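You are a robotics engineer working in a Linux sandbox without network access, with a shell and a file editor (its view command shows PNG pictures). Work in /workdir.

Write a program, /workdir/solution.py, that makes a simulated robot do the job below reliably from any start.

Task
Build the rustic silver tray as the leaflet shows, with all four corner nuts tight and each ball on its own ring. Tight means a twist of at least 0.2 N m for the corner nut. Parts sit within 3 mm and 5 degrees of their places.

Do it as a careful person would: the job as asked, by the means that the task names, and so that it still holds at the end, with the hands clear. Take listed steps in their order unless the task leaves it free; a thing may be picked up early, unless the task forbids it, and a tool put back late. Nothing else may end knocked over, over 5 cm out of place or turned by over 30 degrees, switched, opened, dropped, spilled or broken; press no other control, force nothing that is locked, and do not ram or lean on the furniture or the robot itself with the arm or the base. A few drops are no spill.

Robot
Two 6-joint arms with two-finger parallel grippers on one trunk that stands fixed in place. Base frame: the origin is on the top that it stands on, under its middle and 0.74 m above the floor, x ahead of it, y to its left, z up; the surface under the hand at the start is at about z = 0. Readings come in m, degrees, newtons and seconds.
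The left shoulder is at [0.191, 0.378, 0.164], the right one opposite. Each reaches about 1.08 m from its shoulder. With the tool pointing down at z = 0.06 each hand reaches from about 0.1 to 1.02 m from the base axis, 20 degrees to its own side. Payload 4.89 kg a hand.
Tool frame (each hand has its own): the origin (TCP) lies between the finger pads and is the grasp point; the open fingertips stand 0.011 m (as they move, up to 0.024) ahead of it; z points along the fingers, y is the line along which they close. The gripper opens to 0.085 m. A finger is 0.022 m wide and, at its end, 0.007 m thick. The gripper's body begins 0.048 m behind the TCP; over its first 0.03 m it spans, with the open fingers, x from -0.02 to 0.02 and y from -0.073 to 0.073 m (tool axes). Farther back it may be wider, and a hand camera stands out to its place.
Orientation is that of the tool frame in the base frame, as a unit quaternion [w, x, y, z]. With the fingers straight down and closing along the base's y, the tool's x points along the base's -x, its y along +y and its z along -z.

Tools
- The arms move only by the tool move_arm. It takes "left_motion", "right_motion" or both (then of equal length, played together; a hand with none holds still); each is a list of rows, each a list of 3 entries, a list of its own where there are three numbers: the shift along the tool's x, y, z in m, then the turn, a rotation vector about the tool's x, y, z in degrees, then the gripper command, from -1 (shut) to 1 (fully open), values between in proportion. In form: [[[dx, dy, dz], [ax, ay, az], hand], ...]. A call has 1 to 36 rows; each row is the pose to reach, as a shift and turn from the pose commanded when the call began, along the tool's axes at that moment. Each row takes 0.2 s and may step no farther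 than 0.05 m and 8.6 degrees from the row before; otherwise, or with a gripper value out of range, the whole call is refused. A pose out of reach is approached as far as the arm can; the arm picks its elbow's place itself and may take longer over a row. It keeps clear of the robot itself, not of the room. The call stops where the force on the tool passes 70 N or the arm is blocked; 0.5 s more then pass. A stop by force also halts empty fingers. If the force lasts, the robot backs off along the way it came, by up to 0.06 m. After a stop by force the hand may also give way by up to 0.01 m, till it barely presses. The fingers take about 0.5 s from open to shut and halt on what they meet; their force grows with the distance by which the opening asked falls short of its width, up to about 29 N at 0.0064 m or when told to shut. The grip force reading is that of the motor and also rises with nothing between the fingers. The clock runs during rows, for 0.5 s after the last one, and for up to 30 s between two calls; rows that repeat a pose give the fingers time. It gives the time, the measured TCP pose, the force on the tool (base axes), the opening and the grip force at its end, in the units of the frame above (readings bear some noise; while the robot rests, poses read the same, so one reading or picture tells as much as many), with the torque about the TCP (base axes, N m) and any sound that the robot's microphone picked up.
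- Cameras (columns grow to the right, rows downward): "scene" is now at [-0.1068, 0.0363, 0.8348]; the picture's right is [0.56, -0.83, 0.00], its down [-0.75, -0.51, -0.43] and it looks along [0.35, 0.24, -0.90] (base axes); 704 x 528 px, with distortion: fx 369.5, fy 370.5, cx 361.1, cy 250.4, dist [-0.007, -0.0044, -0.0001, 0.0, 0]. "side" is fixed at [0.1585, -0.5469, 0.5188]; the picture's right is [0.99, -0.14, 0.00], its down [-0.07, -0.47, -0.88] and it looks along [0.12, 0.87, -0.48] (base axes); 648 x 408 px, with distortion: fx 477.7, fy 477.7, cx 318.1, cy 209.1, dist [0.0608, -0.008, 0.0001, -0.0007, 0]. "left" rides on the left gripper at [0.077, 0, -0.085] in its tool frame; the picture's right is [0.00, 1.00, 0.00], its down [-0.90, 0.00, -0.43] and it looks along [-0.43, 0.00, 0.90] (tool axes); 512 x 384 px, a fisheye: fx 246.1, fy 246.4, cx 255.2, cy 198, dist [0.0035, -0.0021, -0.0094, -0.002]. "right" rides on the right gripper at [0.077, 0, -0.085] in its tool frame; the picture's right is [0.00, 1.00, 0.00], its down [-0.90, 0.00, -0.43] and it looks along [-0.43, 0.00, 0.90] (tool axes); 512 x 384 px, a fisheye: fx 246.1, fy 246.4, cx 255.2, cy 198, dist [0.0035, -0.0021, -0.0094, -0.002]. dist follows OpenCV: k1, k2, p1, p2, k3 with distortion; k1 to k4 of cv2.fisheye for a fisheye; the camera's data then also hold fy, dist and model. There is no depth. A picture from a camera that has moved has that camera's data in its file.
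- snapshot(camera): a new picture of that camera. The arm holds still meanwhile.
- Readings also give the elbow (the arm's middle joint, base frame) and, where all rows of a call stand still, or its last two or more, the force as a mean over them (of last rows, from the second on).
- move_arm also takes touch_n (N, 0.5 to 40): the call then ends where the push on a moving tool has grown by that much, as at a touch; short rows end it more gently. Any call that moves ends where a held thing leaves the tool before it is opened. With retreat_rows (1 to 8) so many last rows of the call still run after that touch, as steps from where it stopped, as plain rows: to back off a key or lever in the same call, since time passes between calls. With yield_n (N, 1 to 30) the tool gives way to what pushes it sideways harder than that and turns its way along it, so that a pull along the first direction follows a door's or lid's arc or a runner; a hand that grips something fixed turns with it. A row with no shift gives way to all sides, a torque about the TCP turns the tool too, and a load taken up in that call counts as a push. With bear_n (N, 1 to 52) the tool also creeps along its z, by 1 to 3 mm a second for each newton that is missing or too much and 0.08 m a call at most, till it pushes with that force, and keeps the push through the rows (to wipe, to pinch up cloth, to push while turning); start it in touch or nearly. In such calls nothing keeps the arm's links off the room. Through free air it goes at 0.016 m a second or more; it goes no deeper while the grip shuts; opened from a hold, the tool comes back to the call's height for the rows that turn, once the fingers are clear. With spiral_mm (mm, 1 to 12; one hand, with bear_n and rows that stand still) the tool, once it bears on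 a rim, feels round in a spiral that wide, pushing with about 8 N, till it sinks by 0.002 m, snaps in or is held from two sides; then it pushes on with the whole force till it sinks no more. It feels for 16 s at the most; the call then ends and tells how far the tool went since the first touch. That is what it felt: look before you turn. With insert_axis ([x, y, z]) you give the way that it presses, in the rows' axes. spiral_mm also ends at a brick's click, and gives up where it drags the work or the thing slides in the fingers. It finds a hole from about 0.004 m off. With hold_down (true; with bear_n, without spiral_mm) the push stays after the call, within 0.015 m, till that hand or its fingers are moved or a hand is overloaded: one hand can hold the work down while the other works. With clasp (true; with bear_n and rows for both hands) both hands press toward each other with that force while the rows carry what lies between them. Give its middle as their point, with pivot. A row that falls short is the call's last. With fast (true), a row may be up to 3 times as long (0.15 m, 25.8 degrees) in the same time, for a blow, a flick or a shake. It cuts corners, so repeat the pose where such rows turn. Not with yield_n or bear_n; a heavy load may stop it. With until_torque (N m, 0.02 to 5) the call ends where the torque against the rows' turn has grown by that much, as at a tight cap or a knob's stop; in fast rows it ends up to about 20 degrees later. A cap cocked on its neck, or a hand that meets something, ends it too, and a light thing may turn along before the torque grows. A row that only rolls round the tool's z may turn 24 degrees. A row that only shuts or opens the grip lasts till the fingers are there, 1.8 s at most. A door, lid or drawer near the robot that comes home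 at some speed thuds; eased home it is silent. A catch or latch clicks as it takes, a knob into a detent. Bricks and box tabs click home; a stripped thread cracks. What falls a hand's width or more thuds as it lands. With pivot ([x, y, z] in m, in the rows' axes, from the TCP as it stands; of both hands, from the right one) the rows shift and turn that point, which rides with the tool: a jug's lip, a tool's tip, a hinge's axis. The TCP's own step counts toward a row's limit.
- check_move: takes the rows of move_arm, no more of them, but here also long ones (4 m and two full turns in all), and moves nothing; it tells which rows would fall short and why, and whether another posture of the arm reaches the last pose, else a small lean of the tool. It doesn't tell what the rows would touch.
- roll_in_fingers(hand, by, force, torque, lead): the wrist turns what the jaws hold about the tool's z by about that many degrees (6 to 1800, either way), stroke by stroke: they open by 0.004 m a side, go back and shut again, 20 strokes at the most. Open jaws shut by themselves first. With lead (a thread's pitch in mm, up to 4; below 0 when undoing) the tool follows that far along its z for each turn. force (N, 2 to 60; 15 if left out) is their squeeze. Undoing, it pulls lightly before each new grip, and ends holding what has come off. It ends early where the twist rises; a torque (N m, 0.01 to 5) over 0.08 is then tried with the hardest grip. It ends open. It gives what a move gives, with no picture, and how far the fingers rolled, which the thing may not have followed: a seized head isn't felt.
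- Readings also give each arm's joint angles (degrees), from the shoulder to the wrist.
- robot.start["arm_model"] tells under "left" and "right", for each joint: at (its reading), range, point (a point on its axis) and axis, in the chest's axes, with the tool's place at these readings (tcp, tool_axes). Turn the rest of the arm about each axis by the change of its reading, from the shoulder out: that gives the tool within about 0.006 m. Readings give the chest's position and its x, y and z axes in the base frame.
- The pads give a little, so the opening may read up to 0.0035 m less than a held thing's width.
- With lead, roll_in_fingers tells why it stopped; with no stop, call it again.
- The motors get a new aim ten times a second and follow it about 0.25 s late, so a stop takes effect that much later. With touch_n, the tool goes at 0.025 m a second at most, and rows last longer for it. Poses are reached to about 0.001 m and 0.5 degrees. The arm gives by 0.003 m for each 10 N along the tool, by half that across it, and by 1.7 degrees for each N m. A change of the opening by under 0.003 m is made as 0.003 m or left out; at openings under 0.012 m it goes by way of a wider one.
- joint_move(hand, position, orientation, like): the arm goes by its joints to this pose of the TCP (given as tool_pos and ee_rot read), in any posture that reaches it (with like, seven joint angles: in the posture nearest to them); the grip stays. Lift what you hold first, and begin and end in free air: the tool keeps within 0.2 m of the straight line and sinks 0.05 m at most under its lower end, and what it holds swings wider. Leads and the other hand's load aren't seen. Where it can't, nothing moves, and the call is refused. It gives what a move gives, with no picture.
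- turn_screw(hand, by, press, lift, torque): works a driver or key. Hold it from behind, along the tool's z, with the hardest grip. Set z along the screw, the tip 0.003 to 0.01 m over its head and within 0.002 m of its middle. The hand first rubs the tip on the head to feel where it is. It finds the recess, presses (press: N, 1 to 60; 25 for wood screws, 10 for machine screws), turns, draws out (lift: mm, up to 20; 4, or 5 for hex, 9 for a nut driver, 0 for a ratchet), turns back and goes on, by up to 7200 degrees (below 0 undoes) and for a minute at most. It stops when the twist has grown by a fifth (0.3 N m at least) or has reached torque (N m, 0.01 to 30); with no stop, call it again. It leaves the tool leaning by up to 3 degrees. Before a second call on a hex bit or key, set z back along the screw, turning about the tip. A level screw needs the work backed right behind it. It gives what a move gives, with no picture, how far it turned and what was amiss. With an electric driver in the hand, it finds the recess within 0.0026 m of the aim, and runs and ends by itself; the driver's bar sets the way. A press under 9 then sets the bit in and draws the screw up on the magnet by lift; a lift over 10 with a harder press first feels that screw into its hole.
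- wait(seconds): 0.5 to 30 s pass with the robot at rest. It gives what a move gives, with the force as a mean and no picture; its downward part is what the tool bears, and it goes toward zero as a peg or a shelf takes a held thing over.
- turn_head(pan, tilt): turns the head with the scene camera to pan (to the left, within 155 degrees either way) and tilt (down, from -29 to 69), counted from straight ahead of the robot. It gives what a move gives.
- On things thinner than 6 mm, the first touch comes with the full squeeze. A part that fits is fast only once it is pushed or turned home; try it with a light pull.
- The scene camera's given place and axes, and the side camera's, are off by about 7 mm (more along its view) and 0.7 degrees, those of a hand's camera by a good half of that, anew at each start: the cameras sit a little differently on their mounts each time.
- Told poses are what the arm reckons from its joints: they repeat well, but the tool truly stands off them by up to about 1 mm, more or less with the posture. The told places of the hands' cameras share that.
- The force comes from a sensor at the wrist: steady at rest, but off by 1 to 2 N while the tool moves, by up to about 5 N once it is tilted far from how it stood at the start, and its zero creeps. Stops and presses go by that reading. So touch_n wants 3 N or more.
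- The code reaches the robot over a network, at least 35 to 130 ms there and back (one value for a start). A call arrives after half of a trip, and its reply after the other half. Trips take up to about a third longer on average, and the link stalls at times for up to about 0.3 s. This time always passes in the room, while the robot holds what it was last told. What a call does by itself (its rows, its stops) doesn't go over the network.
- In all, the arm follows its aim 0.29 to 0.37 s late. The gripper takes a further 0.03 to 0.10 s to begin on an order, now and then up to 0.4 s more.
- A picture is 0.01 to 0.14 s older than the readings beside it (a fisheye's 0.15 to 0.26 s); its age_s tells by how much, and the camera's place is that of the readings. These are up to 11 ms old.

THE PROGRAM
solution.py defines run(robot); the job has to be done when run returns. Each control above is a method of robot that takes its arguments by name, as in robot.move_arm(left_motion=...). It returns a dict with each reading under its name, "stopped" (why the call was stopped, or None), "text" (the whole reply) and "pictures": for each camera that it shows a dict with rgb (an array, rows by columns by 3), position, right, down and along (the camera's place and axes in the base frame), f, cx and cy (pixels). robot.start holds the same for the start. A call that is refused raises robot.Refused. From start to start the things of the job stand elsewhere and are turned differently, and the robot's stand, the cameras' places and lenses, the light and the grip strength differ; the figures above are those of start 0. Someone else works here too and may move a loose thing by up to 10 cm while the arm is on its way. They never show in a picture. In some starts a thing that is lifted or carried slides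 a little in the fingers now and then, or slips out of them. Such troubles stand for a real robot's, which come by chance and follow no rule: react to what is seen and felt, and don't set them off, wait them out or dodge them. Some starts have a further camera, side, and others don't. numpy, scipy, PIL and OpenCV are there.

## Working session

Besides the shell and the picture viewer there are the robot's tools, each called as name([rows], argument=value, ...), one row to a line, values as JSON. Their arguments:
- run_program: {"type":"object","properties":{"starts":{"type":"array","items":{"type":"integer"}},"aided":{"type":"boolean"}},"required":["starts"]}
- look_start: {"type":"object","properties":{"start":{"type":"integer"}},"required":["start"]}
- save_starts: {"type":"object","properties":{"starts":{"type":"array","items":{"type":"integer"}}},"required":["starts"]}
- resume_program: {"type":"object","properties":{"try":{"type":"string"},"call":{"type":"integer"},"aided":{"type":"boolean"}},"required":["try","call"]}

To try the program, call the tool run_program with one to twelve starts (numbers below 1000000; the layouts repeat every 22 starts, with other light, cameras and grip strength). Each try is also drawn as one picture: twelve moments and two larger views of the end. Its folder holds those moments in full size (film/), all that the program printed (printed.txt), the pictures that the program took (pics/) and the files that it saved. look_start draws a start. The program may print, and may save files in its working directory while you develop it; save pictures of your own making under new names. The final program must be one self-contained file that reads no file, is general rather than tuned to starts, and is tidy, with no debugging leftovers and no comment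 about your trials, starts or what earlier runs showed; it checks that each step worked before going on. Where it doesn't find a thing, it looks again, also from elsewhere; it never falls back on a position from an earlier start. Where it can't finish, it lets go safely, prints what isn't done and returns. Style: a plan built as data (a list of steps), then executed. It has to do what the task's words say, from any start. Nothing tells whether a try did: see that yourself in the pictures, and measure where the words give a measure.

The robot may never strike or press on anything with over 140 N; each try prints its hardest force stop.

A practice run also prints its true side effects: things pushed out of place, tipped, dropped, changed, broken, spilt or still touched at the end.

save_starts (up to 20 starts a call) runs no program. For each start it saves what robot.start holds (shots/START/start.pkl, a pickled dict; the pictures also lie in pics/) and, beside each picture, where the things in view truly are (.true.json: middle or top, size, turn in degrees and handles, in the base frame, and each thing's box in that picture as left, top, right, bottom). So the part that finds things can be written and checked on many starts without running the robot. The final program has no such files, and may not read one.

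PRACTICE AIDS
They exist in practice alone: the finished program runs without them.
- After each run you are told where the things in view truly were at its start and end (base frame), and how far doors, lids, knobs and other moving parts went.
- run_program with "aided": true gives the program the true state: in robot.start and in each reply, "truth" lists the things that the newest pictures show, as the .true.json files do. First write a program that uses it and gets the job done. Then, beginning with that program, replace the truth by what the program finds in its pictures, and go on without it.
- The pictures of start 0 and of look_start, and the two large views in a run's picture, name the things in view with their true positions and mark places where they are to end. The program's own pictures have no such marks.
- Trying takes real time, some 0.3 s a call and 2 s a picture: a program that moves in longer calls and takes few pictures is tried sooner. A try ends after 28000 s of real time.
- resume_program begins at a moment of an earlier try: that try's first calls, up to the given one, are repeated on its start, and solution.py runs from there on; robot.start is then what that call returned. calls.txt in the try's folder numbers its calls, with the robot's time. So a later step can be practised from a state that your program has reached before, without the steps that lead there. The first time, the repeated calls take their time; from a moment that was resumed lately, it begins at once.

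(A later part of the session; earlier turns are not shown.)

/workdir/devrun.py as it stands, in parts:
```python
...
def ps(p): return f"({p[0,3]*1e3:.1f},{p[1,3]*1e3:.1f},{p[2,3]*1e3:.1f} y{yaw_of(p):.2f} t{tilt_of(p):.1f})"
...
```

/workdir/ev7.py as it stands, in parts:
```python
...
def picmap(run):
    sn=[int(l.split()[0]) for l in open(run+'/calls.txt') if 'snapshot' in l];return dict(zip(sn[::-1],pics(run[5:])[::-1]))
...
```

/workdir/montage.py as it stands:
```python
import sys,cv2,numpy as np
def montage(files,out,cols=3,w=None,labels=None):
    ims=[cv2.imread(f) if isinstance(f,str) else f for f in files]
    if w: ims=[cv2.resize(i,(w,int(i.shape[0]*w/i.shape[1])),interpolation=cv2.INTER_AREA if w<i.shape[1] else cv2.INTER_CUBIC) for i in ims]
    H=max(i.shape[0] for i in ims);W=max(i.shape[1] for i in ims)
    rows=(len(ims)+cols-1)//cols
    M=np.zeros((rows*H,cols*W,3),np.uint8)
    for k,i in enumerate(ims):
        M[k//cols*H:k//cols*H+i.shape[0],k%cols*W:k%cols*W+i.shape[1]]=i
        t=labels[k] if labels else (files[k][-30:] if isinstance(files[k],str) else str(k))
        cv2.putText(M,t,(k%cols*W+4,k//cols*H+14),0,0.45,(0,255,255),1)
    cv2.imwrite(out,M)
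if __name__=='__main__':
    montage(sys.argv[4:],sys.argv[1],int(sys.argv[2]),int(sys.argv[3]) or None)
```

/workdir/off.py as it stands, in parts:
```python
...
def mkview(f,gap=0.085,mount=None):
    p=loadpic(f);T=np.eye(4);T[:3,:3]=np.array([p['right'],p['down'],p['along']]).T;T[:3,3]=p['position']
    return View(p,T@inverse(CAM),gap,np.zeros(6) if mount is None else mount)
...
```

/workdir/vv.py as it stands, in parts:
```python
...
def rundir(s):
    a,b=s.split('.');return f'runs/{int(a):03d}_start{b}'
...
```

run_program(starts=[48,49,50,52,53,54,55,58,59,60])

```text
start 48: the program ran to its end; ended at 1548 s after 740 calls; force stops 0; side effects: none; picture: runs/038_start48/film.png
truly, at the start (base frame, m): plank floor middle [0.241, 0.323, 0.035], turned 82.0 degrees; long slat middle [0.318, 0.53, 0.014], turned 0.0 degrees; long slat middle [0.318, 0.576, 0.014], turned 0.0 degrees; long slat middle [0.318, 0.622, 0.014], turned 0.0 degrees; long slat middle [0.318, 0.668, 0.014], turned 0.0 degrees; short slat middle [0.303, 0.714, 0.014], turned 0.0 degrees; short slat middle [0.303, 0.76, 0.014], turned 0.0 degrees; tray handle middle [0.303, 0.132, 0.03], turned 0.0 degrees; tray handle middle [0.303, 0.082, 0.03], turned 0.0 degrees; ball ring middle [0.226, -0.029, 0.016], turned -90.0 degrees; white plastered ball middle [0.179, -0.104, 0.031], turned -92.0 degrees; ball ring middle [0.299, -0.029, 0.016], turned -90.0 degrees; large silver ball middle [0.281, -0.093, 0.039], turned -90.0 degrees; ball ring middle [0.372, -0.029, 0.016], turned -90.0 degrees; small silver ball middle [0.354, -0.093, 0.029], turned -90.0 degrees; ball ring middle [0.445, -0.029, 0.016], turned -90.0 degrees
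truly, at the end (base frame, m): plank floor middle [0.364, 0.333, 0.035], turned 82.0 degrees; long slat middle [0.438, 0.323, 0.042], turned 82.0 degrees; long slat middle [0.439, 0.322, 0.018], turned -98.0 degrees; long slat middle [0.29, 0.343, 0.042], turned 82.0 degrees; long slat middle [0.29, 0.344, 0.018], turned 82.0 degrees; short slat middle [0.347, 0.21, 0.03], turned -8.0 degrees; short slat middle [0.382, 0.456, 0.03], turned -8.0 degrees; tray handle middle [0.347, 0.209, 0.07], turned -8.0 degrees; tray handle middle [0.381, 0.457, 0.07], turned -8.0 degrees; ball ring middle [0.38, 0.303, 0.02], turned -98.0 degrees; white plastered ball middle [0.34, 0.254, 0.044], turned 169.0 degrees; ball ring middle [0.347, 0.362, 0.02], turned 37.0 degrees; large silver ball middle [0.38, 0.303, 0.051], turned -83.0 degrees; ball ring middle [0.34, 0.254, 0.02], turned 142.0 degrees; small silver ball middle [0.347, 0.362, 0.04], turned 66.0 degrees; ball ring middle [0.387, 0.413, 0.02], turned 7.0 degrees
done: find the parts
done: lay the floor within reach
done: layer 1: long slat 1
layer 1: long slat 2: the fingers missed the long slat
done: layer 1: long slat 2
done: layer 2: short slat 1
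layer 2: short slat 2: no arm can take the short slat as it lies
done: layer 2: short slat 2
done: layer 3: long slat 1
done: layer 3: long slat 2
done: layer 4: handle 1
done: layer 4: handle 2
done: cap nut 1
done: cap nut 2
done: cap nut 3
done: cap nut 4
done: ring 1
done: ring 2
done: ring 3
done: ring 4
done: white ball
done: large silver ball
done: small silver ball
done: gold ball
done: check the white ball
done: check the large silver ball
done: check the small silver ball
done: check the gold ball
done: take the hands away
the tray is built

start 49: the program ran to its end; ended at 1453 s after 715 calls; force stops 0; side effects: none; picture: runs/038_start49/film.png
truly, at the start (base frame, m): plank floor middle [0.318, -0.21, 0.035], turned -4.0 degrees; long slat middle [0.368, -0.02, 0.014], turned 0.0 degrees; long slat middle [0.368, 0.026, 0.014], turned 0.0 degrees; long slat middle [0.368, 0.072, 0.014], turned 0.0 degrees; long slat middle [0.368, 0.118, 0.014], turned 0.0 degrees; short slat middle [0.353, 0.164, 0.014], turned 0.0 degrees; short slat middle [0.353, 0.21, 0.014], turned 0.0 degrees; tray handle middle [0.353, -0.418, 0.03], turned 0.0 degrees; tray handle middle [0.353, -0.468, 0.03], turned 0.0 degrees; ball ring middle [0.225, -0.575, 0.016], turned 12.0 degrees; white plastered ball middle [0.258, -0.643, 0.033], turned -90.0 degrees; ball ring middle [0.349, -0.579, 0.016], turned -90.0 degrees; large silver ball middle [0.331, -0.643, 0.039], turned -90.0 degrees; ball ring middle [0.422, -0.579, 0.016], turned -90.0 degrees; small silver ball middle [0.404, -0.643, 0.029], turned -90.0 degrees; ball ring middle [0.495, -0.579, 0.016], turned -90.0 degrees
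truly, at the end (base frame, m): plank floor middle [0.366, -0.208, 0.035], turned -35.0 degrees; long slat middle [0.409, -0.146, 0.042], turned -35.0 degrees; long slat middle [0.323, -0.27, 0.042], turned -35.0 degrees; long slat middle [0.409, -0.147, 0.018], turned 145.0 degrees; long slat middle [0.323, -0.27, 0.018], turned 145.0 degrees; short slat middle [0.468, -0.279, 0.03], turned 55.0 degrees; short slat middle [0.263, -0.137, 0.03], turned -125.0 degrees; tray handle middle [0.263, -0.137, 0.07], turned -124.0 degrees; tray handle middle [0.468, -0.279, 0.07], turned -125.0 degrees; ball ring middle [0.4, -0.207, 0.02], turned 112.0 degrees; white plastered ball middle [0.306, -0.152, 0.044], turned 55.0 degrees; ball ring middle [0.306, -0.152, 0.02], turned 11.0 degrees; large silver ball middle [0.331, -0.209, 0.051], turned 161.0 degrees; ball ring middle [0.331, -0.209, 0.02], turned 115.0 degrees; small silver ball middle [0.4, -0.207, 0.04], turned -49.0 degrees; ball ring middle [0.426, -0.264, 0.02], turned -139.0 degrees
done: find the parts
done: lay the floor within reach
done: layer 1: long slat 1
done: layer 1: long slat 2
layer 2: short slat 1: the fingers missed the short slat
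done: layer 2: short slat 1
done: layer 2: short slat 2
done: layer 3: long slat 1
done: layer 3: long slat 2
done: layer 4: handle 1
done: layer 4: handle 2
done: cap nut 1
done: cap nut 2
done: cap nut 3
done: cap nut 4
done: ring 1
done: ring 2
done: ring 3
done: ring 4
done: white ball
done: large silver ball
done: small silver ball
done: gold ball
done: check the white ball
done: check the large silver ball
done: check the small silver ball
done: check the gold ball
done: take the hands away
the tray is built

start 50: the program ran to its end; ended at 1489 s after 749 calls; force stops 0; side effects: none; picture: runs/038_start50/film.png
truly, at the start (base frame, m): plank floor middle [0.281, 0.35, 0.035], turned -17.0 degrees; long slat middle [0.318, 0.53, 0.014], turned 0.0 degrees; long slat middle [0.318, 0.576, 0.014], turned 0.0 degrees; long slat middle [0.318, 0.622, 0.014], turned 0.0 degrees; long slat middle [0.318, 0.668, 0.014], turned 0.0 degrees; short slat middle [0.303, 0.714, 0.014], turned 0.0 degrees; short slat middle [0.26, 0.78, 0.014], turned -21.0 degrees; tray handle middle [0.303, 0.132, 0.03], turned 0.0 degrees; tray handle middle [0.378, 0.093, 0.03], turned -1.0 degrees; ball ring middle [0.179, -0.023, 0.016], turned 91.0 degrees; white plastered ball middle [0.208, -0.093, 0.033], turned -90.0 degrees; ball ring middle [0.299, -0.029, 0.016], turned -90.0 degrees; large silver ball middle [0.281, -0.093, 0.039], turned -90.0 degrees; ball ring middle [0.372, -0.029, 0.016], turned -90.0 degrees; small silver ball middle [0.354, -0.093, 0.029], turned -90.0 degrees; ball ring middle [0.445, -0.029, 0.016], turned -90.0 degrees
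truly, at the end (base frame, m): plank floor middle [0.367, 0.335, 0.035], turned -92.0 degrees; long slat middle [0.292, 0.338, 0.042], turned -93.0 degrees; long slat middle [0.441, 0.332, 0.042], turned 88.0 degrees; long slat middle [0.441, 0.331, 0.018], turned 88.0 degrees; long slat middle [0.292, 0.338, 0.018], turned 88.0 degrees; short slat middle [0.371, 0.46, 0.03], turned 178.0 degrees; short slat middle [0.361, 0.21, 0.03], turned -2.0 degrees; tray handle middle [0.372, 0.46, 0.07], turned 177.0 degrees; tray handle middle [0.361, 0.21, 0.07], turned -2.0 degrees; ball ring middle [0.381, 0.416, 0.02], turned -137.0 degrees; white plastered ball middle [0.381, 0.416, 0.044], turned -3.0 degrees; ball ring middle [0.386, 0.307, 0.02], turned -167.0 degrees; large silver ball middle [0.347, 0.363, 0.051], turned -77.0 degrees; ball ring middle [0.347, 0.363, 0.02], turned 43.0 degrees; small silver ball middle [0.386, 0.307, 0.04], turned -108.0 degrees; ball ring middle [0.351, 0.253, 0.02], turned -18.0 degrees
done: find the parts
done: lay the floor within reach
done: layer 1: long slat 1
done: layer 1: long slat 2
done: layer 2: short slat 1
done: layer 2: short slat 2
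done: layer 3: long slat 1
done: layer 3: long slat 2
done: layer 4: handle 1
done: layer 4: handle 2
done: cap nut 1
done: cap nut 2
done: cap nut 3
done: cap nut 4
done: ring 1
done: ring 2
done: ring 3
done: ring 4
done: white ball
done: large silver ball
done: small silver ball
done: gold ball
done: check the white ball
done: check the large silver ball
done: check the small silver ball
done: check the gold ball
done: take the hands away
the tray is built

start 52: the program ran to its end; ended at 1481 s after 730 calls; force stops 0; side effects: none; picture: runs/038_start52/film.png
truly, at the start (base frame, m): plank floor middle [0.311, -0.226, 0.035], turned -163.0 degrees; long slat middle [0.368, -0.024, 0.014], turned 1.0 degrees; long slat middle [0.367, 0.022, 0.014], turned 1.0 degrees; long slat middle [0.366, 0.068, 0.014], turned 1.0 degrees; long slat middle [0.365, 0.114, 0.014], turned 1.0 degrees; short slat middle [0.349, 0.16, 0.014], turned 1.0 degrees; short slat middle [0.349, 0.206, 0.014], turned 1.0 degrees; tray handle middle [0.353, -0.418, 0.03], turned 0.0 degrees; tray handle middle [0.353, -0.468, 0.03], turned 0.0 degrees; ball ring middle [0.227, -0.559, 0.016], turned -90.0 degrees; white plastered ball middle [0.258, -0.643, 0.033], turned -90.0 degrees; ball ring middle [0.489, -0.472, 0.016], turned 83.0 degrees; large silver ball middle [0.331, -0.643, 0.039], turned -90.0 degrees; ball ring middle [0.422, -0.579, 0.016], turned -90.0 degrees; small silver ball middle [0.404, -0.643, 0.029], turned -90.0 degrees; ball ring middle [0.495, -0.579, 0.016], turned -90.0 degrees
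truly, at the end (base frame, m): plank floor middle [0.376, -0.217, 0.035], turned 140.0 degrees; long slat middle [0.327, -0.274, 0.042], turned 140.0 degrees; long slat middle [0.327, -0.274, 0.018], turned 140.0 degrees; long slat middle [0.423, -0.159, 0.018], turned 140.0 degrees; long slat middle [0.424, -0.159, 0.042], turned -40.0 degrees; short slat middle [0.471, -0.297, 0.03], turned 50.0 degrees; short slat middle [0.28, -0.136, 0.03], turned 50.0 degrees; tray handle middle [0.28, -0.136, 0.07], turned 50.0 degrees; tray handle middle [0.471, -0.297, 0.07], turned -130.0 degrees; ball ring middle [0.431, -0.279, 0.02], turned 80.0 degrees; white plastered ball middle [0.321, -0.155, 0.044], turned 50.0 degrees; ball ring middle [0.342, -0.216, 0.02], turned -47.0 degrees; large silver ball middle [0.342, -0.216, 0.051], turned 155.0 degrees; ball ring middle [0.321, -0.155, 0.02], turned 5.0 degrees; small silver ball middle [0.41, -0.218, 0.04], turned -55.0 degrees; ball ring middle [0.41, -0.218, 0.02], turned -40.0 degrees
done: find the parts
done: lay the floor within reach
done: layer 1: long slat 1
done: layer 1: long slat 2
layer 2: short slat 1: the fingers missed the short slat
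done: layer 2: short slat 1
done: layer 2: short slat 2
done: layer 3: long slat 1
done: layer 3: long slat 2
done: layer 4: handle 1
done: layer 4: handle 2
done: cap nut 1
done: cap nut 2
done: cap nut 3
done: cap nut 4
done: ring 1
done: ring 2
done: ring 3
done: ring 4
done: white ball
done: large silver ball
done: small silver ball
done: gold ball
done: check the white ball
done: check the large silver ball
done: check the small silver ball
done: check the gold ball
done: take the hands away
the tray is built

start 53: the program ran to its end; ended at 1478 s after 757 calls; force stops 0; side effects: none; picture: runs/038_start53/film.png
truly, at the start (base frame, m): plank floor middle [0.306, 0.329, 0.035], turned -83.0 degrees; long slat middle [0.318, 0.53, 0.014], turned 0.0 degrees; long slat middle [0.318, 0.576, 0.014], turned 0.0 degrees; long slat middle [0.318, 0.622, 0.014], turned 0.0 degrees; long slat middle [0.318, 0.668, 0.014], turned 0.0 degrees; short slat middle [0.303, 0.714, 0.014], turned 0.0 degrees; short slat middle [0.303, 0.76, 0.014], turned 0.0 degrees; tray handle middle [0.303, 0.132, 0.03], turned 0.0 degrees; tray handle middle [0.303, 0.082, 0.03], turned 0.0 degrees; ball ring middle [0.226, -0.029, 0.016], turned -90.0 degrees; white plastered ball middle [0.208, -0.093, 0.033], turned -90.0 degrees; ball ring middle [0.299, -0.029, 0.016], turned -90.0 degrees; large silver ball middle [0.281, -0.093, 0.039], turned -90.0 degrees; ball ring middle [0.372, -0.029, 0.016], turned -90.0 degrees; small silver ball middle [0.354, -0.093, 0.029], turned -90.0 degrees; ball ring middle [0.445, -0.029, 0.016], turned -90.0 degrees
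truly, at the end (base frame, m): plank floor middle [0.379, 0.325, 0.035], turned -89.0 degrees; long slat middle [0.305, 0.324, 0.042], turned -89.0 degrees; long slat middle [0.454, 0.328, 0.042], turned 91.0 degrees; long slat middle [0.455, 0.328, 0.018], turned -88.0 degrees; long slat middle [0.304, 0.324, 0.018], turned 91.0 degrees; short slat middle [0.383, 0.201, 0.03], turned 1.0 degrees; short slat middle [0.376, 0.45, 0.03], turned -179.0 degrees; tray handle middle [0.375, 0.451, 0.07], turned -179.0 degrees; tray handle middle [0.383, 0.201, 0.07], turned 1.0 degrees; ball ring middle [0.401, 0.298, 0.02], turned -13.0 degrees; white plastered ball middle [0.389, 0.408, 0.044], turned 2.0 degrees; ball ring middle [0.357, 0.351, 0.02], turned 31.0 degrees; large silver ball middle [0.357, 0.351, 0.051], turned -73.0 degrees; ball ring middle [0.389, 0.408, 0.02], turned -28.0 degrees; small silver ball middle [0.401, 0.298, 0.04], turned -104.0 degrees; ball ring middle [0.37, 0.243, 0.02], turned 166.0 degrees
done: find the parts
done: lay the floor within reach
done: layer 1: long slat 1
done: layer 1: long slat 2
done: layer 2: short slat 1
done: layer 2: short slat 2
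done: layer 3: long slat 1
done: layer 3: long slat 2
done: layer 4: handle 1
done: layer 4: handle 2
done: cap nut 1
done: cap nut 2
done: cap nut 3
done: cap nut 4
done: ring 1
done: ring 2
done: ring 3
done: ring 4
done: white ball
done: large silver ball
done: small silver ball
done: gold ball
done: check the white ball
done: check the large silver ball
done: check the small silver ball
done: check the gold ball
done: take the hands away
the tray is built

start 54: the program ran to its end; ended at 1587 s after 768 calls; force stops 0; side effects: none; picture: runs/038_start54/film.png
truly, at the start (base frame, m): plank floor middle [0.293, -0.224, 0.035], turned -17.0 degrees; long slat middle [0.368, -0.02, 0.014], turned 0.0 degrees; long slat middle [0.368, 0.026, 0.014], turned 0.0 degrees; long slat middle [0.368, 0.072, 0.014], turned 0.0 degrees; long slat middle [0.368, 0.118, 0.014], turned 0.0 degrees; short slat middle [0.353, 0.164, 0.014], turned 0.0 degrees; short slat middle [0.267, 0.243, 0.01], turned 0.0 degrees; tray handle middle [0.353, -0.418, 0.03], turned 0.0 degrees; tray handle middle [0.353, -0.468, 0.03], turned 0.0 degrees; ball ring middle [0.276, -0.579, 0.016], turned -90.0 degrees; white plastered ball middle [0.229, -0.661, 0.031], turned 56.0 degrees; ball ring middle [0.349, -0.579, 0.016], turned -90.0 degrees; large silver ball middle [0.331, -0.643, 0.039], turned -90.0 degrees; ball ring middle [0.422, -0.579, 0.016], turned -90.0 degrees; small silver ball middle [0.404, -0.643, 0.029], turned -90.0 degrees; ball ring middle [0.495, -0.579, 0.016], turned -90.0 degrees
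truly, at the end (base frame, m): plank floor middle [0.363, -0.212, 0.035], turned -36.0 degrees; long slat middle [0.318, -0.272, 0.018], turned 144.0 degrees; long slat middle [0.318, -0.272, 0.042], turned -36.0 degrees; long slat middle [0.406, -0.151, 0.018], turned 144.0 degrees; long slat middle [0.406, -0.151, 0.042], turned -36.0 degrees; short slat middle [0.261, -0.138, 0.03], turned -126.0 degrees; short slat middle [0.463, -0.285, 0.03], turned -126.0 degrees; tray handle middle [0.261, -0.138, 0.07], turned -126.0 degrees; tray handle middle [0.463, -0.285, 0.07], turned -126.0 degrees; ball ring middle [0.396, -0.211, 0.02], turned 39.0 degrees; white plastered ball middle [0.304, -0.154, 0.044], turned -160.0 degrees; ball ring middle [0.328, -0.212, 0.02], turned 99.0 degrees; large silver ball middle [0.328, -0.212, 0.051], turned 159.0 degrees; ball ring middle [0.304, -0.154, 0.02], turned 24.0 degrees; small silver ball middle [0.396, -0.211, 0.04], turned -51.0 degrees; ball ring middle [0.421, -0.269, 0.02], turned -140.0 degrees
done: find the parts
done: lay the floor within reach
layer 1: long slat 1: the long slat does not go down to its place
done: layer 1: long slat 1
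done: layer 1: long slat 2
done: layer 2: short slat 1
done: layer 2: short slat 2
done: layer 3: long slat 1
done: layer 3: long slat 2
done: layer 4: handle 1
done: layer 4: handle 2
done: cap nut 1
done: cap nut 2
done: cap nut 3
done: cap nut 4
done: ring 1
done: ring 2
done: ring 3
done: ring 4
done: white ball
done: large silver ball
done: small silver ball
done: gold ball
done: check the white ball
done: check the large silver ball
done: check the small silver ball
done: check the gold ball
done: take the hands away
the tray is built

start 55: the program ran to its end; ended at 1476 s after 740 calls; force stops 0; side effects: none; picture: runs/038_start55/film.png
truly, at the start (base frame, m): plank floor middle [0.294, -0.221, 0.035], turned 102.0 degrees; long slat middle [0.368, -0.02, 0.014], turned 0.0 degrees; long slat middle [0.368, 0.026, 0.014], turned 0.0 degrees; long slat middle [0.368, 0.072, 0.014], turned 0.0 degrees; long slat middle [0.368, 0.118, 0.014], turned 0.0 degrees; short slat middle [0.353, 0.164, 0.014], turned 0.0 degrees; short slat middle [0.353, 0.21, 0.014], turned 0.0 degrees; tray handle middle [0.353, -0.418, 0.03], turned 0.0 degrees; tray handle middle [0.353, -0.468, 0.03], turned 0.0 degrees; ball ring middle [0.276, -0.579, 0.016], turned -90.0 degrees; white plastered ball middle [0.258, -0.643, 0.033], turned -90.0 degrees; ball ring middle [0.336, -0.57, 0.016], turned -118.0 degrees; large silver ball middle [0.331, -0.643, 0.039], turned -90.0 degrees; ball ring middle [0.422, -0.579, 0.016], turned -90.0 degrees; small silver ball middle [0.404, -0.643, 0.029], turned -90.0 degrees; ball ring middle [0.495, -0.579, 0.016], turned -90.0 degrees
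truly, at the end (base frame, m): plank floor middle [0.378, -0.217, 0.035], turned 102.0 degrees; long slat middle [0.451, -0.202, 0.018], turned 101.0 degrees; long slat middle [0.305, -0.232, 0.042], turned 101.0 degrees; long slat middle [0.305, -0.232, 0.018], turned 101.0 degrees; long slat middle [0.452, -0.202, 0.042], turned 101.0 degrees; short slat middle [0.403, -0.339, 0.03], turned -169.0 degrees; short slat middle [0.353, -0.095, 0.03], turned 12.0 degrees; tray handle middle [0.353, -0.095, 0.07], turned 12.0 degrees; tray handle middle [0.403, -0.339, 0.07], turned 11.0 degrees; ball ring middle [0.403, -0.24, 0.02], turned -4.0 degrees; white plastered ball middle [0.375, -0.135, 0.044], turned 12.0 degrees; ball ring middle [0.353, -0.194, 0.02], turned 13.0 degrees; large silver ball middle [0.353, -0.194, 0.051], turned 132.0 degrees; ball ring middle [0.375, -0.135, 0.02], turned -19.0 degrees; small silver ball middle [0.403, -0.24, 0.04], turned -94.0 degrees; ball ring middle [0.383, -0.299, 0.02], turned 176.0 degrees
done: find the parts
done: lay the floor within reach
done: layer 1: long slat 1
done: layer 1: long slat 2
done: layer 2: short slat 1
done: layer 2: short slat 2
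done: layer 3: long slat 1
done: layer 3: long slat 2
done: layer 4: handle 1
done: layer 4: handle 2
done: cap nut 1
done: cap nut 2
done: cap nut 3
done: cap nut 4
done: ring 1
done: ring 2
done: ring 3
done: ring 4
done: white ball
done: large silver ball
done: small silver ball
done: gold ball
done: check the white ball
done: check the large silver ball
done: check the small silver ball
done: check the gold ball
done: take the hands away
the tray is built

start 58: the program ran to its end; ended at 1655 s after 780 calls; force stops 0; side effects: none; picture: runs/038_start58/film.png
truly, at the start (base frame, m): plank floor middle [0.309, 0.328, 0.035], turned -90.0 degrees; long slat middle [0.315, 0.524, 0.014], turned 3.0 degrees; long slat middle [0.312, 0.57, 0.014], turned 3.0 degrees; long slat middle [0.309, 0.616, 0.014], turned 3.0 degrees; long slat middle [0.307, 0.662, 0.014], turned 3.0 degrees; short slat middle [0.289, 0.707, 0.014], turned 3.0 degrees; short slat middle [0.286, 0.753, 0.014], turned 3.0 degrees; tray handle middle [0.303, 0.132, 0.03], turned 0.0 degrees; tray handle middle [0.303, 0.082, 0.03], turned 0.0 degrees; ball ring middle [0.173, -0.019, 0.016], turned -47.0 degrees; white plastered ball middle [0.208, -0.093, 0.033], turned -90.0 degrees; ball ring middle [0.25, -0.033, 0.016], turned -89.0 degrees; large silver ball middle [0.281, -0.093, 0.039], turned -90.0 degrees; ball ring middle [0.372, -0.029, 0.016], turned -90.0 degrees; small silver ball middle [0.354, -0.093, 0.029], turned -90.0 degrees; ball ring middle [0.442, -0.002, 0.016], turned -122.0 degrees
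truly, at the end (base frame, m): plank floor middle [0.37, 0.324, 0.035], turned -91.0 degrees; long slat middle [0.445, 0.324, 0.042], turned -91.0 degrees; long slat middle [0.295, 0.325, 0.018], turned -91.0 degrees; long slat middle [0.445, 0.324, 0.018], turned 89.0 degrees; long slat middle [0.296, 0.325, 0.042], turned -91.0 degrees; short slat middle [0.371, 0.45, 0.03], turned 0.0 degrees; short slat middle [0.368, 0.2, 0.03], turned -1.0 degrees; tray handle middle [0.372, 0.449, 0.07], turned -1.0 degrees; tray handle middle [0.369, 0.2, 0.07], turned -1.0 degrees; ball ring middle [0.384, 0.406, 0.02], turned 73.0 degrees; white plastered ball middle [0.384, 0.406, 0.044], turned -1.0 degrees; ball ring middle [0.358, 0.243, 0.02], turned -90.0 degrees; large silver ball middle [0.349, 0.352, 0.051], turned -76.0 degrees; ball ring middle [0.349, 0.352, 0.02], turned 46.0 degrees; small silver ball middle [0.39, 0.298, 0.04], turned -106.0 degrees; ball ring middle [0.39, 0.298, 0.02], turned -123.0 degrees
done: find the parts
done: lay the floor within reach
done: layer 1: long slat 1
layer 1: long slat 2: the left arm did not get to [0.291 0.297 0.126]: stopped in row 4 (left hand): the held thing left the tool; the commanded pose is now the measured one
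layer 1: long slat 2: the left arm did not get to [0.29  0.328 0.103]: stopped in row 5 (left hand): the held thing left the tool; the commanded pose is now the measured one
done: layer 1: long slat 2
done: layer 2: short slat 1
done: layer 2: short slat 2
done: layer 3: long slat 1
done: layer 3: long slat 2
done: layer 4: handle 1
done: layer 4: handle 2
done: cap nut 1
done: cap nut 2
done: cap nut 3
done: cap nut 4
done: ring 1
done: ring 2
done: ring 3
done: ring 4
done: white ball
done: large silver ball
done: small silver ball
done: gold ball
done: check the white ball
done: check the large silver ball
done: check the small silver ball
done: check the gold ball
done: take the hands away
the tray is built

start 59: the program ran to its end; ended at 3200 s after 964 calls; force stops 1, the hardest at 70 N; side effects: none; picture: runs/038_start59/film.png
truly, at the start (base frame, m): plank floor middle [0.305, -0.3, 0.035], turned 169.0 degrees; long slat middle [0.368, -0.12, 0.014], turned 0.0 degrees; long slat middle [0.368, -0.074, 0.014], turned 0.0 degrees; long slat middle [0.368, -0.028, 0.014], turned 0.0 degrees; long slat middle [0.368, 0.018, 0.014], turned 0.0 degrees; short slat middle [0.353, 0.064, 0.014], turned 0.0 degrees; short slat middle [0.353, 0.11, 0.014], turned 0.0 degrees; tray handle middle [0.352, -0.48, 0.028], turned 165.0 degrees; tray handle middle [0.353, -0.568, 0.03], turned 0.0 degrees; ball ring middle [0.276, -0.679, 0.016], turned -90.0 degrees; white plastered ball middle [0.258, -0.743, 0.033], turned -90.0 degrees; ball ring middle [0.349, -0.679, 0.016], turned -90.0 degrees; large silver ball middle [0.331, -0.743, 0.039], turned -90.0 degrees; ball ring middle [0.422, -0.679, 0.016], turned -90.0 degrees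; small silver ball middle [0.404, -0.743, 0.029], turned -90.0 degrees; ball ring middle [0.495, -0.679, 0.016], turned -90.0 degrees
truly, at the end (base frame, m): plank floor middle [0.432, -0.276, 0.035], turned 91.0 degrees; long slat middle [0.507, -0.274, 0.018], turned -89.0 degrees; long slat middle [0.357, -0.276, 0.018], turned -89.0 degrees; long slat middle [0.506, -0.274, 0.042], turned 91.0 degrees; long slat middle [0.357, -0.276, 0.042], turned 91.0 degrees; short slat middle [0.431, -0.151, 0.03], turned 1.0 degrees; short slat middle [0.434, -0.401, 0.03], turned -179.0 degrees; tray handle middle [0.354, -0.478, 0.027], turned 168.0 degrees; tray handle middle [0.434, -0.4, 0.07], turned -179.0 degrees; ball ring middle [0.276, -0.679, 0.016], turned -90.0 degrees; white plastered ball middle [0.258, -0.743, 0.033], turned -90.0 degrees; ball ring middle [0.349, -0.679, 0.016], turned -90.0 degrees; large silver ball middle [0.331, -0.743, 0.039], turned -90.0 degrees; ball ring middle [0.422, -0.679, 0.016], turned -90.0 degrees; small silver ball middle [0.404, -0.743, 0.029], turned -90.0 degrees; ball ring middle [0.495, -0.679, 0.016], turned -90.0 degrees
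done: find the parts
done: lay the floor within reach
done: layer 1: long slat 1
layer 1: long slat 2: the fingers missed the long slat
done: layer 1: long slat 2
done: layer 2: short slat 1
done: layer 2: short slat 2
done: layer 3: long slat 1
layer 3: long slat 2: the right arm did not get to [0.338 0.02  0.085]: stopped in row 5 (right hand): the held thing left the tool; the commanded pose is now the measured one
done: layer 3: long slat 2
done: layer 4: handle 1
layer 4: handle 2: the fingers missed the handle
layer 4: handle 2: no arm can take the handle as it lies
layer 4: handle 2: no loose handle is in sight
layer 4: handle 2: the fingers missed the handle
layer 4: handle 2: the fingers missed the handle
layer 4: handle 2: no loose handle is in sight
layer 4: handle 2: the fingers missed the handle
layer 4: handle 2: the fingers missed the handle
layer 4: handle 2: no loose handle is in sight
layer 4: handle 2: no arm can take the handle as it lies
layer 4: handle 2: no arm can take the handle as it lies
layer 4: handle 2: no loose handle is in sight
done: take the hands away
not done: layer 4: handle 2; cap nut 1; cap nut 2; cap nut 3; cap nut 4; ring 1; ring 2; ring 3; ring 4; white ball; large silver ball; small silver ball; gold ball; check the white ball; check the large silver ball; check the small silver ball; check the gold ball

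start 60: the program ran to its end; ended at 1542 s after 806 calls; force stops 0; side effects: none; picture: runs/038_start60/film.png
truly, at the start (base frame, m): plank floor middle [0.299, 0.356, 0.035], turned 10.0 degrees; long slat middle [0.318, 0.53, 0.014], turned 0.0 degrees; long slat middle [0.318, 0.576, 0.014], turned 0.0 degrees; long slat middle [0.318, 0.622, 0.014], turned 0.0 degrees; long slat middle [0.318, 0.668, 0.014], turned 0.0 degrees; short slat middle [0.303, 0.714, 0.014], turned 0.0 degrees; short slat middle [0.298, 0.787, 0.014], turned -166.0 degrees; tray handle middle [0.303, 0.132, 0.03], turned 0.0 degrees; tray handle middle [0.303, 0.082, 0.03], turned 0.0 degrees; ball ring middle [0.226, -0.029, 0.016], turned -90.0 degrees; white plastered ball middle [0.208, -0.093, 0.033], turned -90.0 degrees; ball ring middle [0.299, -0.029, 0.016], turned -90.0 degrees; large silver ball middle [0.281, -0.093, 0.039], turned -90.0 degrees; ball ring middle [0.372, -0.029, 0.016], turned -90.0 degrees; small silver ball middle [0.365, -0.125, 0.028], turned -115.0 degrees; ball ring middle [0.445, -0.029, 0.016], turned -90.0 degrees
truly, at the end (base frame, m): plank floor middle [0.374, 0.325, 0.035], turned 76.0 degrees; long slat middle [0.447, 0.307, 0.042], turned -104.0 degrees; long slat middle [0.302, 0.343, 0.042], turned -104.0 degrees; long slat middle [0.302, 0.342, 0.018], turned 76.0 degrees; long slat middle [0.447, 0.308, 0.018], turned 76.0 degrees; short slat middle [0.404, 0.446, 0.03], turned -14.0 degrees; short slat middle [0.345, 0.204, 0.03], turned 166.0 degrees; tray handle middle [0.404, 0.446, 0.07], turned -14.0 degrees; tray handle middle [0.346, 0.204, 0.07], turned -13.0 degrees; ball ring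 middle [0.361, 0.355, 0.02], turned 151.0 degrees; white plastered ball middle [0.344, 0.248, 0.044], turned 166.0 degrees; ball ring middle [0.388, 0.294, 0.02], turned -149.0 degrees; large silver ball middle [0.388, 0.294, 0.051], turned -88.0 degrees; ball ring middle [0.344, 0.248, 0.02], turned 166.0 degrees; small silver ball middle [0.361, 0.355, 0.04], turned 36.0 degrees; ball ring middle [0.405, 0.402, 0.02], turned -29.0 degrees
done: find the parts
done: lay the floor within reach
done: layer 1: long slat 1
done: layer 1: long slat 2
done: layer 2: short slat 1
done: layer 2: short slat 2
done: layer 3: long slat 1
done: layer 3: long slat 2
done: layer 4: handle 1
done: layer 4: handle 2
done: cap nut 1
done: cap nut 2
done: cap nut 3
done: cap nut 4
done: ring 1
done: ring 2
done: ring 3
done: ring 4
done: white ball
done: large silver ball
done: small silver ball
done: gold ball
done: check the white ball
done: check the large silver ball
done: check the small silver ball
done: check the gold ball
done: take the hands away
the tray is built
```

View /workdir/runs/038_start59/film.png

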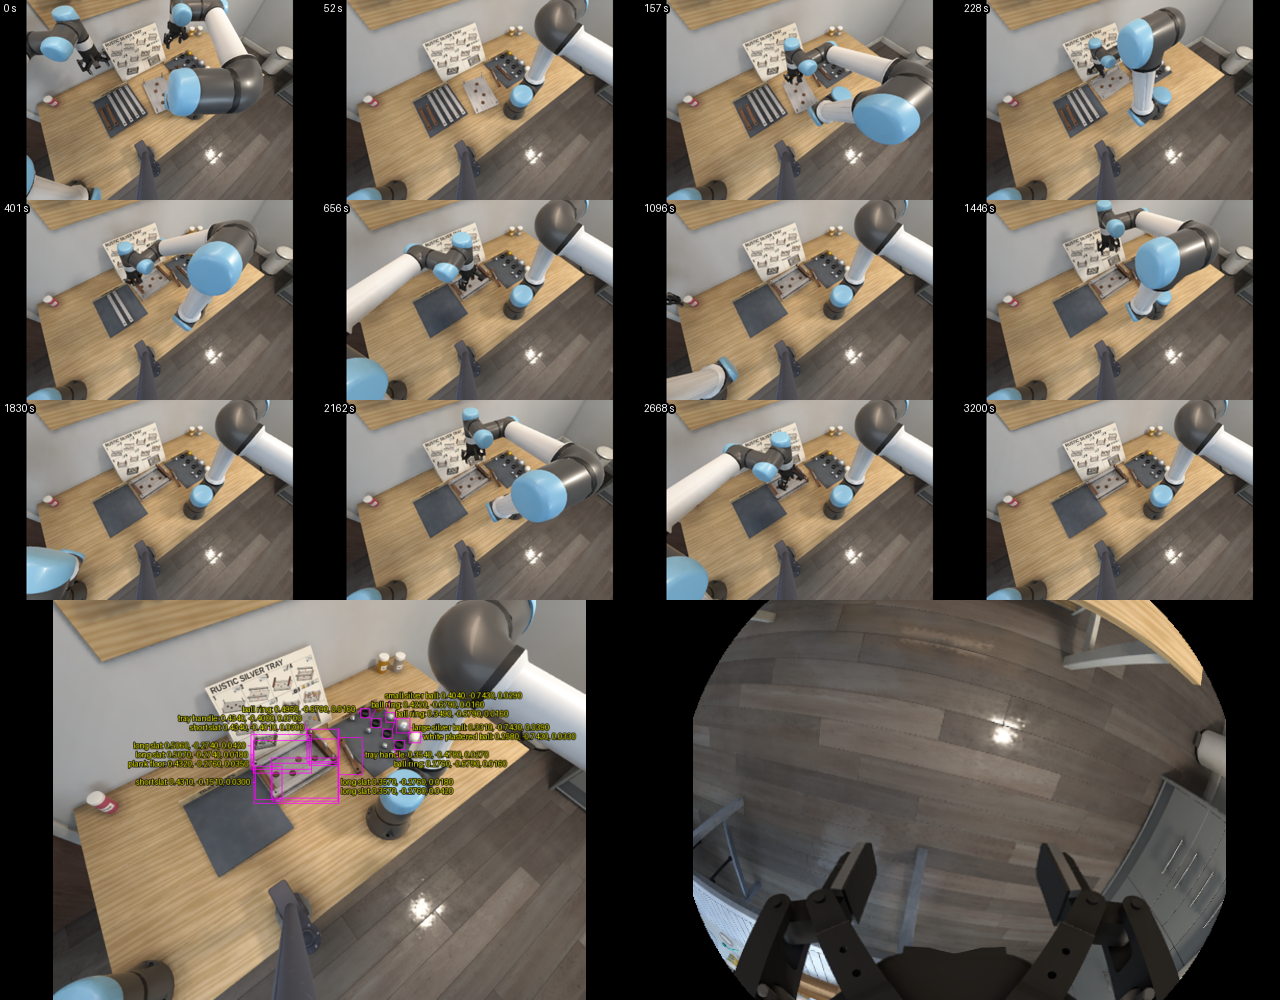

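```bash
cd /workdir && cp -r src src_v5 && ls runs/038_start59 && ls runs/038_start59/pics | wc -l && head -5 runs/038_start59/calls.txt && cat vv.py && grep -n "stop" runs/038_start59/calls.txt | head -30
```

```text
calls.txt
film
film.png
pics
printed.txt
solution.py
768
1 6.5 s move_arm
2 8.9 s move_arm
3 9.0 s snapshot
4 12.0 s move_arm
5 12.1 s snapshot
"""vv.py cols width RUN:call[:crop] ... draws logged fits (crop = x0,y0,x1,y1); suffix r on call = raw"""
import sys,pickle
from off import *
import devrun
def picfile(run,call):
    sn=[int(l.split()[0]) for l in open(run+'/calls.txt') if 'snapshot' in l];fs=pics(run[5:])
    return dict(zip(sn[::-1],fs[::-1]))[call]
def load(run,call):
    F=pickle.load(open(run+'/fits.pkl','rb'))
    fs=[f for f in F if f[0]==call]
    p=loadpic(picfile(run,call))
    if not fs: return mkview(picfile(run,call)),[]
    v=View(p,fs[-1][2],0.022,fs[-1][1]);v.clear=np.unpackbits(fs[-1][3])[:v.clear.size].reshape(v.clear.shape)
    K=devrun.KINDS;th={}
    for f in sorted(fs,key=lambda f:-f[6]): th.setdefault((f[4],f[8]),Thing(K[f[4]],f[5],f[6],tuple(Thing(K[n],q) for n,q in f[7])))
    return v,list(th.values())
def rundir(s):
    a,b=s.split('.');return f'runs/{int(a):03d}_start{b}'
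if __name__=='__main__':
    ims=[];lab=[]
    for a in sys.argv[3:]:
        a=a.split(':');raw=a[1].endswith('r');v,th=load(rundir(a[0]),int(a[1].rstrip('r')))
        crop=eval(a[2]) if len(a)>2 else None;k=4 if crop else 2
        im=draw(v,[] if raw else th,k,mask=not raw)
        if crop: im=im[crop[1]*k:crop[3]*k,crop[0]*k:crop[2]*k]
        ims.append(im);lab.append(a[0]+':'+a[1])
    montage(ims,'v/m1.png',int(sys.argv[1]),int(sys.argv[2]),lab)
```

```bash
cd /workdir && sed -n 330,520p runs/038_start59/calls.txt | tr '\n' ';' | sed 's/move_arm/m/g; s/snapshot/S/g; s/ s / /g' ; echo; ls runs/038_start59/pics | tail -5; cat off.py; cat ev7.py | head -40
```

```text
330 834.9 m;331 835.0 S;332 846.0 m;333 846.1 S;334 848.3 m;335 848.4 S;336 852.2 m;337 852.3 S;338 854.3 m;339 854.4 S;340 867.9 m;341 868.0 S;342 870.1 m;343 870.2 S;344 874.0 m;345 874.1 S;346 876.2 m;347 876.4 S;348 912.7 m;349 912.8 S;350 914.7 m;351 914.9 S;352 918.7 m;353 918.8 S;354 920.9 m;355 921.1 S;356 936.5 m;357 936.6 S;358 938.8 m;359 938.9 S;360 942.7 m;361 942.8 S;362 945.0 m;363 945.1 S;364 975.2 m;365 978.6 m;366 986.5 m;367 992.2 m;368 992.3 S;369 994.5 m;370 994.6 S;371 998.4 m;372 998.5 S;373 1000.7 m;374 1000.8 S;375 1015.7 m;376 1015.9 S;377 1017.8 m;378 1017.9 S;379 1021.7 m;380 1021.8 S;381 1024.0 m;382 1024.1 S;383 1040.2 m;384 1045.7 m;385 1053.8 m;386 1059.1 m;387 1059.2 S;388 1061.3 m;389 1061.5 S;390 1065.2 m;391 1065.4 S;392 1067.6 m;393 1067.7 S;394 1082.8 m;395 1088.5 m;396 1096.5 m;397 1098.3 m;398 1098.5 S;399 1100.6 m;400 1100.8 S;401 1104.5 m;402 1104.6 S;403 1106.6 m;404 1106.7 S;405 1117.3 m;406 1117.4 S;407 1119.5 m;408 1119.6 S;409 1123.4 m;410 1123.5 S;411 1125.5 m;412 1125.6 S;413 1136.4 m;414 1136.6 S;415 1138.7 m;416 1138.9 S;417 1142.7 m;418 1142.8 S;419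 1144.7 m;420 1144.8 S;421 1155.6 m;422 1155.8 S;423 1157.9 m;424 1158.0 S;425 1161.8 m;426 1161.9 S;427 1163.8 m;428 1164.0 S;429 1172.2 m;430 1173.7 m;431 1180.9 m;432 1187.4 m;433 1187.5 S;434 1189.7 m;435 1189.8 S;436 1193.6 m;437 1193.7 S;438 1195.9 m;439 1196.0 S;440 1227.2 m;441 1227.3 S;442 1229.0 m;443 1229.2 S;444 1231.9 m;445 1233.8 m;446 1234.8 m;447 1236.3 m;448 1238.3 m;449 1240.4 m;450 1240.5 S;451 1242.7 m;452 1242.8 S;453 1246.7 m;454 1246.9 S;455 1249.0 m;456 1249.1 S;457 1273.5 m;458 1275.0 m;459 1282.6 m;460 1290.5 m;461 1298.4 m;462 1300.2 m;463 1300.3 S;464 1302.0 m;465 1302.2 S;466 1304.7 m;467 1306.4 m;468 1307.7 m;469 1309.6 m;470 1314.5 m;471 1314.7 S;472 1316.6 m;473 1316.7 S;474 1320.5 m;475 1320.6 S;476 1322.6 m;477 1322.7 S;478 1354.2 m;479 1355.7 m;480 1363.7 m;481 1371.0 m;482 1377.9 m;483 1378.0 S;484 1380.2 m;485 1380.3 S;486 1384.0 m;487 1384.2 S;488 1386.3 m;489 1386.5 S;490 1420.3 m;491 1420.5 S;492 1422.6 m;493 1422.8 S;494 1426.5 m;495 1426.6 S;496 1428.8 m;497 1428.9 S;498 1446.4 m;499 1446.6 S;500 1448.7 m;501 1448.8 S;502 1452.6 m;503 1452.7 S;504 1454.8 m;505 1455.0 S;506 1488.7 m;507 1488.8 S;508 1491.0 m;509 1491.1 S;510 1494.9 m;511 1495.0 S;512 1497.1 m;513 1497.2 S;514 1509.7 m;515 1509.8 S;516 1511.9 m;517 1512.0 S;518 1515.8 m;519 1516.0 S;520 1518.2 m;
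995_left.png
997_left.json
997_left.png
999_left.json
999_left.png
"""offline helpers"""
import json,glob,cv2,numpy as np
from prog import *
import prog as P
from dev import loadpic
from montage import montage
np.set_printoptions(precision=2,suppress=True,linewidth=200)
c,s=np.cos(np.radians(25.57)),np.sin(np.radians(25.57))
CAM=np.eye(4);CAM[:3,:3]=np.array([[0,1,0],[-c,0,-s],[-s,0,c]]).T;CAM[:3,3]=[.077,0,-.085]
def mkview(f,gap=0.085,mount=None):
    p=loadpic(f);T=np.eye(4);T[:3,:3]=np.array([p['right'],p['down'],p['along']]).T;T[:3,3]=p['position']
    return View(p,T@inverse(CAM),gap,np.zeros(6) if mount is None else mount)
def pics(run): return [f for f in sorted(glob.glob(f'runs/{run}/pics/*.png'),key=lambda f:int(f.split('/')[-1].split('_')[0])) if '/000_' not in f]
def draw(v,things,k=2,mask=True,label=True):
    im=cv2.resize(v.lens['rgb'][...,::-1],None,fx=k,fy=k,interpolation=cv2.INTER_CUBIC)
    if mask:
        cs,_=cv2.findContours(cv2.resize(v.clear,None,fx=k,fy=k,interpolation=0),cv2.RETR_LIST,cv2.CHAIN_APPROX_SIMPLE);cv2.drawContours(im,cs,-1,(255,128,0),1)
    for t in things:
        for p,_,_ in v.outline(t):
            for u in (v.project(apply(t.pose,p))+.5)*k-.5: cv2.circle(im,(int(round(u[0])),int(round(u[1]))),1 if k>2 else 0,(0,0,255),-1)
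        u=v.project(t.pose[:3,3])*k
        if label: cv2.putText(im,f'{t.kind.name[:5]} {t.score:.2f}',(int(u[0])-25,int(u[1])),0,0.4,(0,255,0),1)
    return im
ALL=[FLOOR,LONG_SLAT,SHORT_SLAT,HANDLE,NUT,RING,WHITE_BALL,LARGE_BALL,SMALL_BALL,GOLD_BALL]
"""offline cases from runs: bench state + views"""
import pickle,re,glob,sys,time,functools
from off import *
import devrun
from devrun import ps
from vv import rundir
class FR: n=0;truth=None
devrun.RB[0]=FR;P.fit=devrun._fit
@functools.lru_cache(None)
def picmap(run):
    sn=[int(l.split()[0]) for l in open(run+'/calls.txt') if 'snapshot' in l];return dict(zip(sn[::-1],pics(run[5:])[::-1]))
def state(tag,call):
    run=rundir(tag);st=[int(b) for a,b in re.findall(r'\[(\d+)\] == step (\d+)',open(run+'/log.txt').read()) if int(a)<call][-1]
    b=pickle.load(open(f'{run}/state{st}.pkl','rb'));b.step=st
    return b
def case(tag,calls,gap=.085):
    b=state(tag,calls[0]);V=[]
    for c in calls:
        f=picmap(rundir(tag))[c];arm=b.arms[0 if 'left' in f else 1];V.append(mkview(f,gap,arm.mount.copy()))
    return b,V
def pairs(tag):
    """calls of look_twice pairs"""
    pm=picmap(rundir(tag));cs=sorted(pm);out=[];import json
    z={c:json.load(open(pm[c][:-4]+'.json'))['position'][2] for c in cs};i=0
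    while i<len(cs)-1:
        a,b=cs[i:i+2]
        if b-a==2 and .28<z[a]<.32 and abs(z[a]-z[b])<.002: out.append((a,b));i+=2
        else: i+=1
    return out
def top(v,mid,z,half=.04,px=160):
    g=np.linspace(half,-half,px);G=np.stack(np.broadcast_arrays(g[:,None]+mid[0],g+mid[1],z),-1)
    return cv2.remap(v.lens['rgb'][...,::-1].copy(),v.project(G).astype(np.float32),None,cv2.INTER_CUBIC)
if __name__=='__main__':
    for t in ['32.30','32.33','32.37','32.40','32.36','32.27']: print(t,[p for p in pairs(t) if p[0]>280])
    ims=[];lab=[]
    for t,cs,m,z in [('32.33',(500,502),(.360,-.178),.024),('32.37',(500,502),(.327,-.239),.024),('32.37',(544,546,548,677,679),(.327,-.239),.024),('32.40',(461,463,473,475),(.373,.42),.024),('32.33',(701,703),(.33,-.38),.012),('32.30',(399,401,496,498,507,509,515,517),(.51,-.29),.012),('32.40',(614,),(.544,-.041),.02),('32.40',(614,),(.5156,.103),.02),('32.40',(371,373),(.454,.096),.02)]:
        b,V=case(t,cs)
        for c,v in zip(cs,V): ims.append(top(v,m,z,px=240));lab.append(f'{t}:{c}')
    montage(ims,'v/m1.png',7,240,lab)
```

```bash
cd /workdir && cat > t21.py <<'E'
import sys,json
from ev7 import *
tag=sys.argv[1];a,b=int(sys.argv[2]),int(sys.argv[3])
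pm=picmap(rundir(tag))
for c in sorted(pm):
    if a<=c<=b:
        v=mkview(pm[c]);print(c,pm[c].split('_')[-1][:-4],ps(v.tool))
E
python3 t21.py 38.59 255 345; python3 t21.py 38.59 438 472;  sed -n 255,330p runs/038_start59/calls.txt | tr '\n' ';' | sed 's/move_arm/m/g; s/snapshot/S/g; s/ s / /g'
```

```text
255 right (353.1,-568.0,83.9 y0.08 t0.5)
257 right (430.7,-427.2,124.3 y-176.12 t0.0)
261 right (429.8,-425.4,101.6 y-176.10 t0.0)
267 right (429.9,-425.4,169.0 y-176.11 t0.6)
269 right (509.5,-381.0,198.5 y-20.76 t0.2)
271 right (410.8,-472.5,199.2 y-20.33 t0.0)
273 right (414.8,-435.8,148.8 y-12.44 t0.0)
275 right (352.5,-483.3,148.8 y-12.45 t0.0)
279 left (394.7,-432.8,150.1 y-15.00 t15.1)
281 left (333.6,-477.8,150.1 y-15.13 t15.6)
287 left (352.6,-284.4,230.1 y-61.82 t0.5)
289 left (219.4,-288.5,230.3 y-61.83 t0.0)
291 left (283.9,-218.2,229.5 y28.29 t0.4)
293 left (288.2,-353.4,229.9 y28.31 t0.0)
301 right (509.6,-606.7,229.0 y-46.36 t0.0)
303 right (382.6,-649.7,228.7 y-45.85 t0.0)
305 right (425.6,-564.7,228.4 y43.53 t0.0)
307 right (467.8,-691.9,228.6 y44.01 t0.0)
309 right (305.4,-690.6,229.0 y-79.79 t0.0)
311 right (176.8,-652.6,229.1 y-79.96 t0.4)
313 right (259.8,-607.7,229.0 y10.15 t0.0)
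315 right (222.8,-735.0,228.8 y10.10 t0.4)
317 right (496.3,-354.6,229.3 y-17.63 t0.5)
319 right (403.6,-451.4,228.8 y-17.59 t0.0)
321 right (401.1,-356.7,229.4 y72.36 t0.0)
323 right (498.3,-448.8,227.8 y72.39 t0.5)
325 right (415.1,-338.5,229.3 y-19.29 t0.6)
327 right (320.6,-431.9,228.8 y-19.02 t0.2)
329 right (321.0,-337.3,228.9 y70.83 t0.6)
331 right (415.1,-433.1,229.4 y70.72 t0.6)
333 right (507.3,-844.2,228.1 y-61.72 t0.8)
335 right (372.5,-848.0,229.1 y-62.17 t0.5)
337 right (438.0,-780.1,228.5 y28.10 t0.3)
339 right (441.3,-913.3,228.0 y28.12 t0.6)
341 right (481.3,-232.2,231.6 y-0.78 t0.0)
343 right (418.4,-350.4,228.5 y-1.19 t0.5)
345 right (390.3,-261.4,228.7 y89.28 t0.0)
439 right (465.9,-692.6,228.2 y43.77 t0.5)
441 right (414.7,-436.1,148.7 y-12.94 t4.6)
443 right (351.6,-483.5,148.8 y-12.92 t5.1)
450 right (442.6,-461.2,228.3 y-36.47 t0.0)
452 right (322.1,-521.7,229.3 y-36.80 t0.5)
454 right (350.9,-432.0,228.8 y53.54 t0.7)
456 right (412.2,-550.7,228.6 y53.49 t0.6)
463 left (302.7,-409.4,150.9 y164.83 t16.1)
465 left (334.0,-477.8,150.0 y164.87 t16.3)
471 left (353.1,-284.1,230.3 y-61.77 t0.0)
255 578.0 S;256 584.5 m;257 584.6 S;258 586.6 m;259 588.5 m;260 590.4 m;261 590.5 S;262 592.3 m;263 597.8 m;264 598.9 m;265 600.4 m;266 602.3 m;267 602.4 S;268 607.8 m;269 607.9 S;270 610.1 m;271 610.2 S;272 612.2 m;273 612.3 S;274 614.0 m;275 614.2 S;276 621.1 m;277 629.1 m;278 636.8 m;279 636.9 S;280 638.6 m;281 638.8 S;282 641.4 m;283 642.9 m;284 644.5 m;285 646.4 m;286 649.4 m;287 649.5 S;288 651.6 m;289 651.8 S;290 655.5 m;291 655.6 S;292 657.8 m;293 657.9 S;294 686.2 m;295 687.8 m;296 692.9 m;297 694.4 m;298 702.4 m;299 709.7 m;300 716.4 m;301 716.5 S;302 718.7 m;303 718.8 S;304 722.6 m;305 722.7 S;306 724.9 m;307 725.0 S;308 758.0 m;309 758.1 S;310 760.3 m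;311 760.4 S;312 764.2 m;313 764.3 S;314 766.4 m;315 766.6 S;316 784.1 m;317 784.2 S;318 786.3 m;319 786.5 S;320 790.4 m;321 790.5 S;322 792.7 m;323 792.8 S;324 826.5 m;325 826.6 S;326 828.8 m;327 828.9 S;328 832.7 m;329 832.8 S;330 834.9 m;
```

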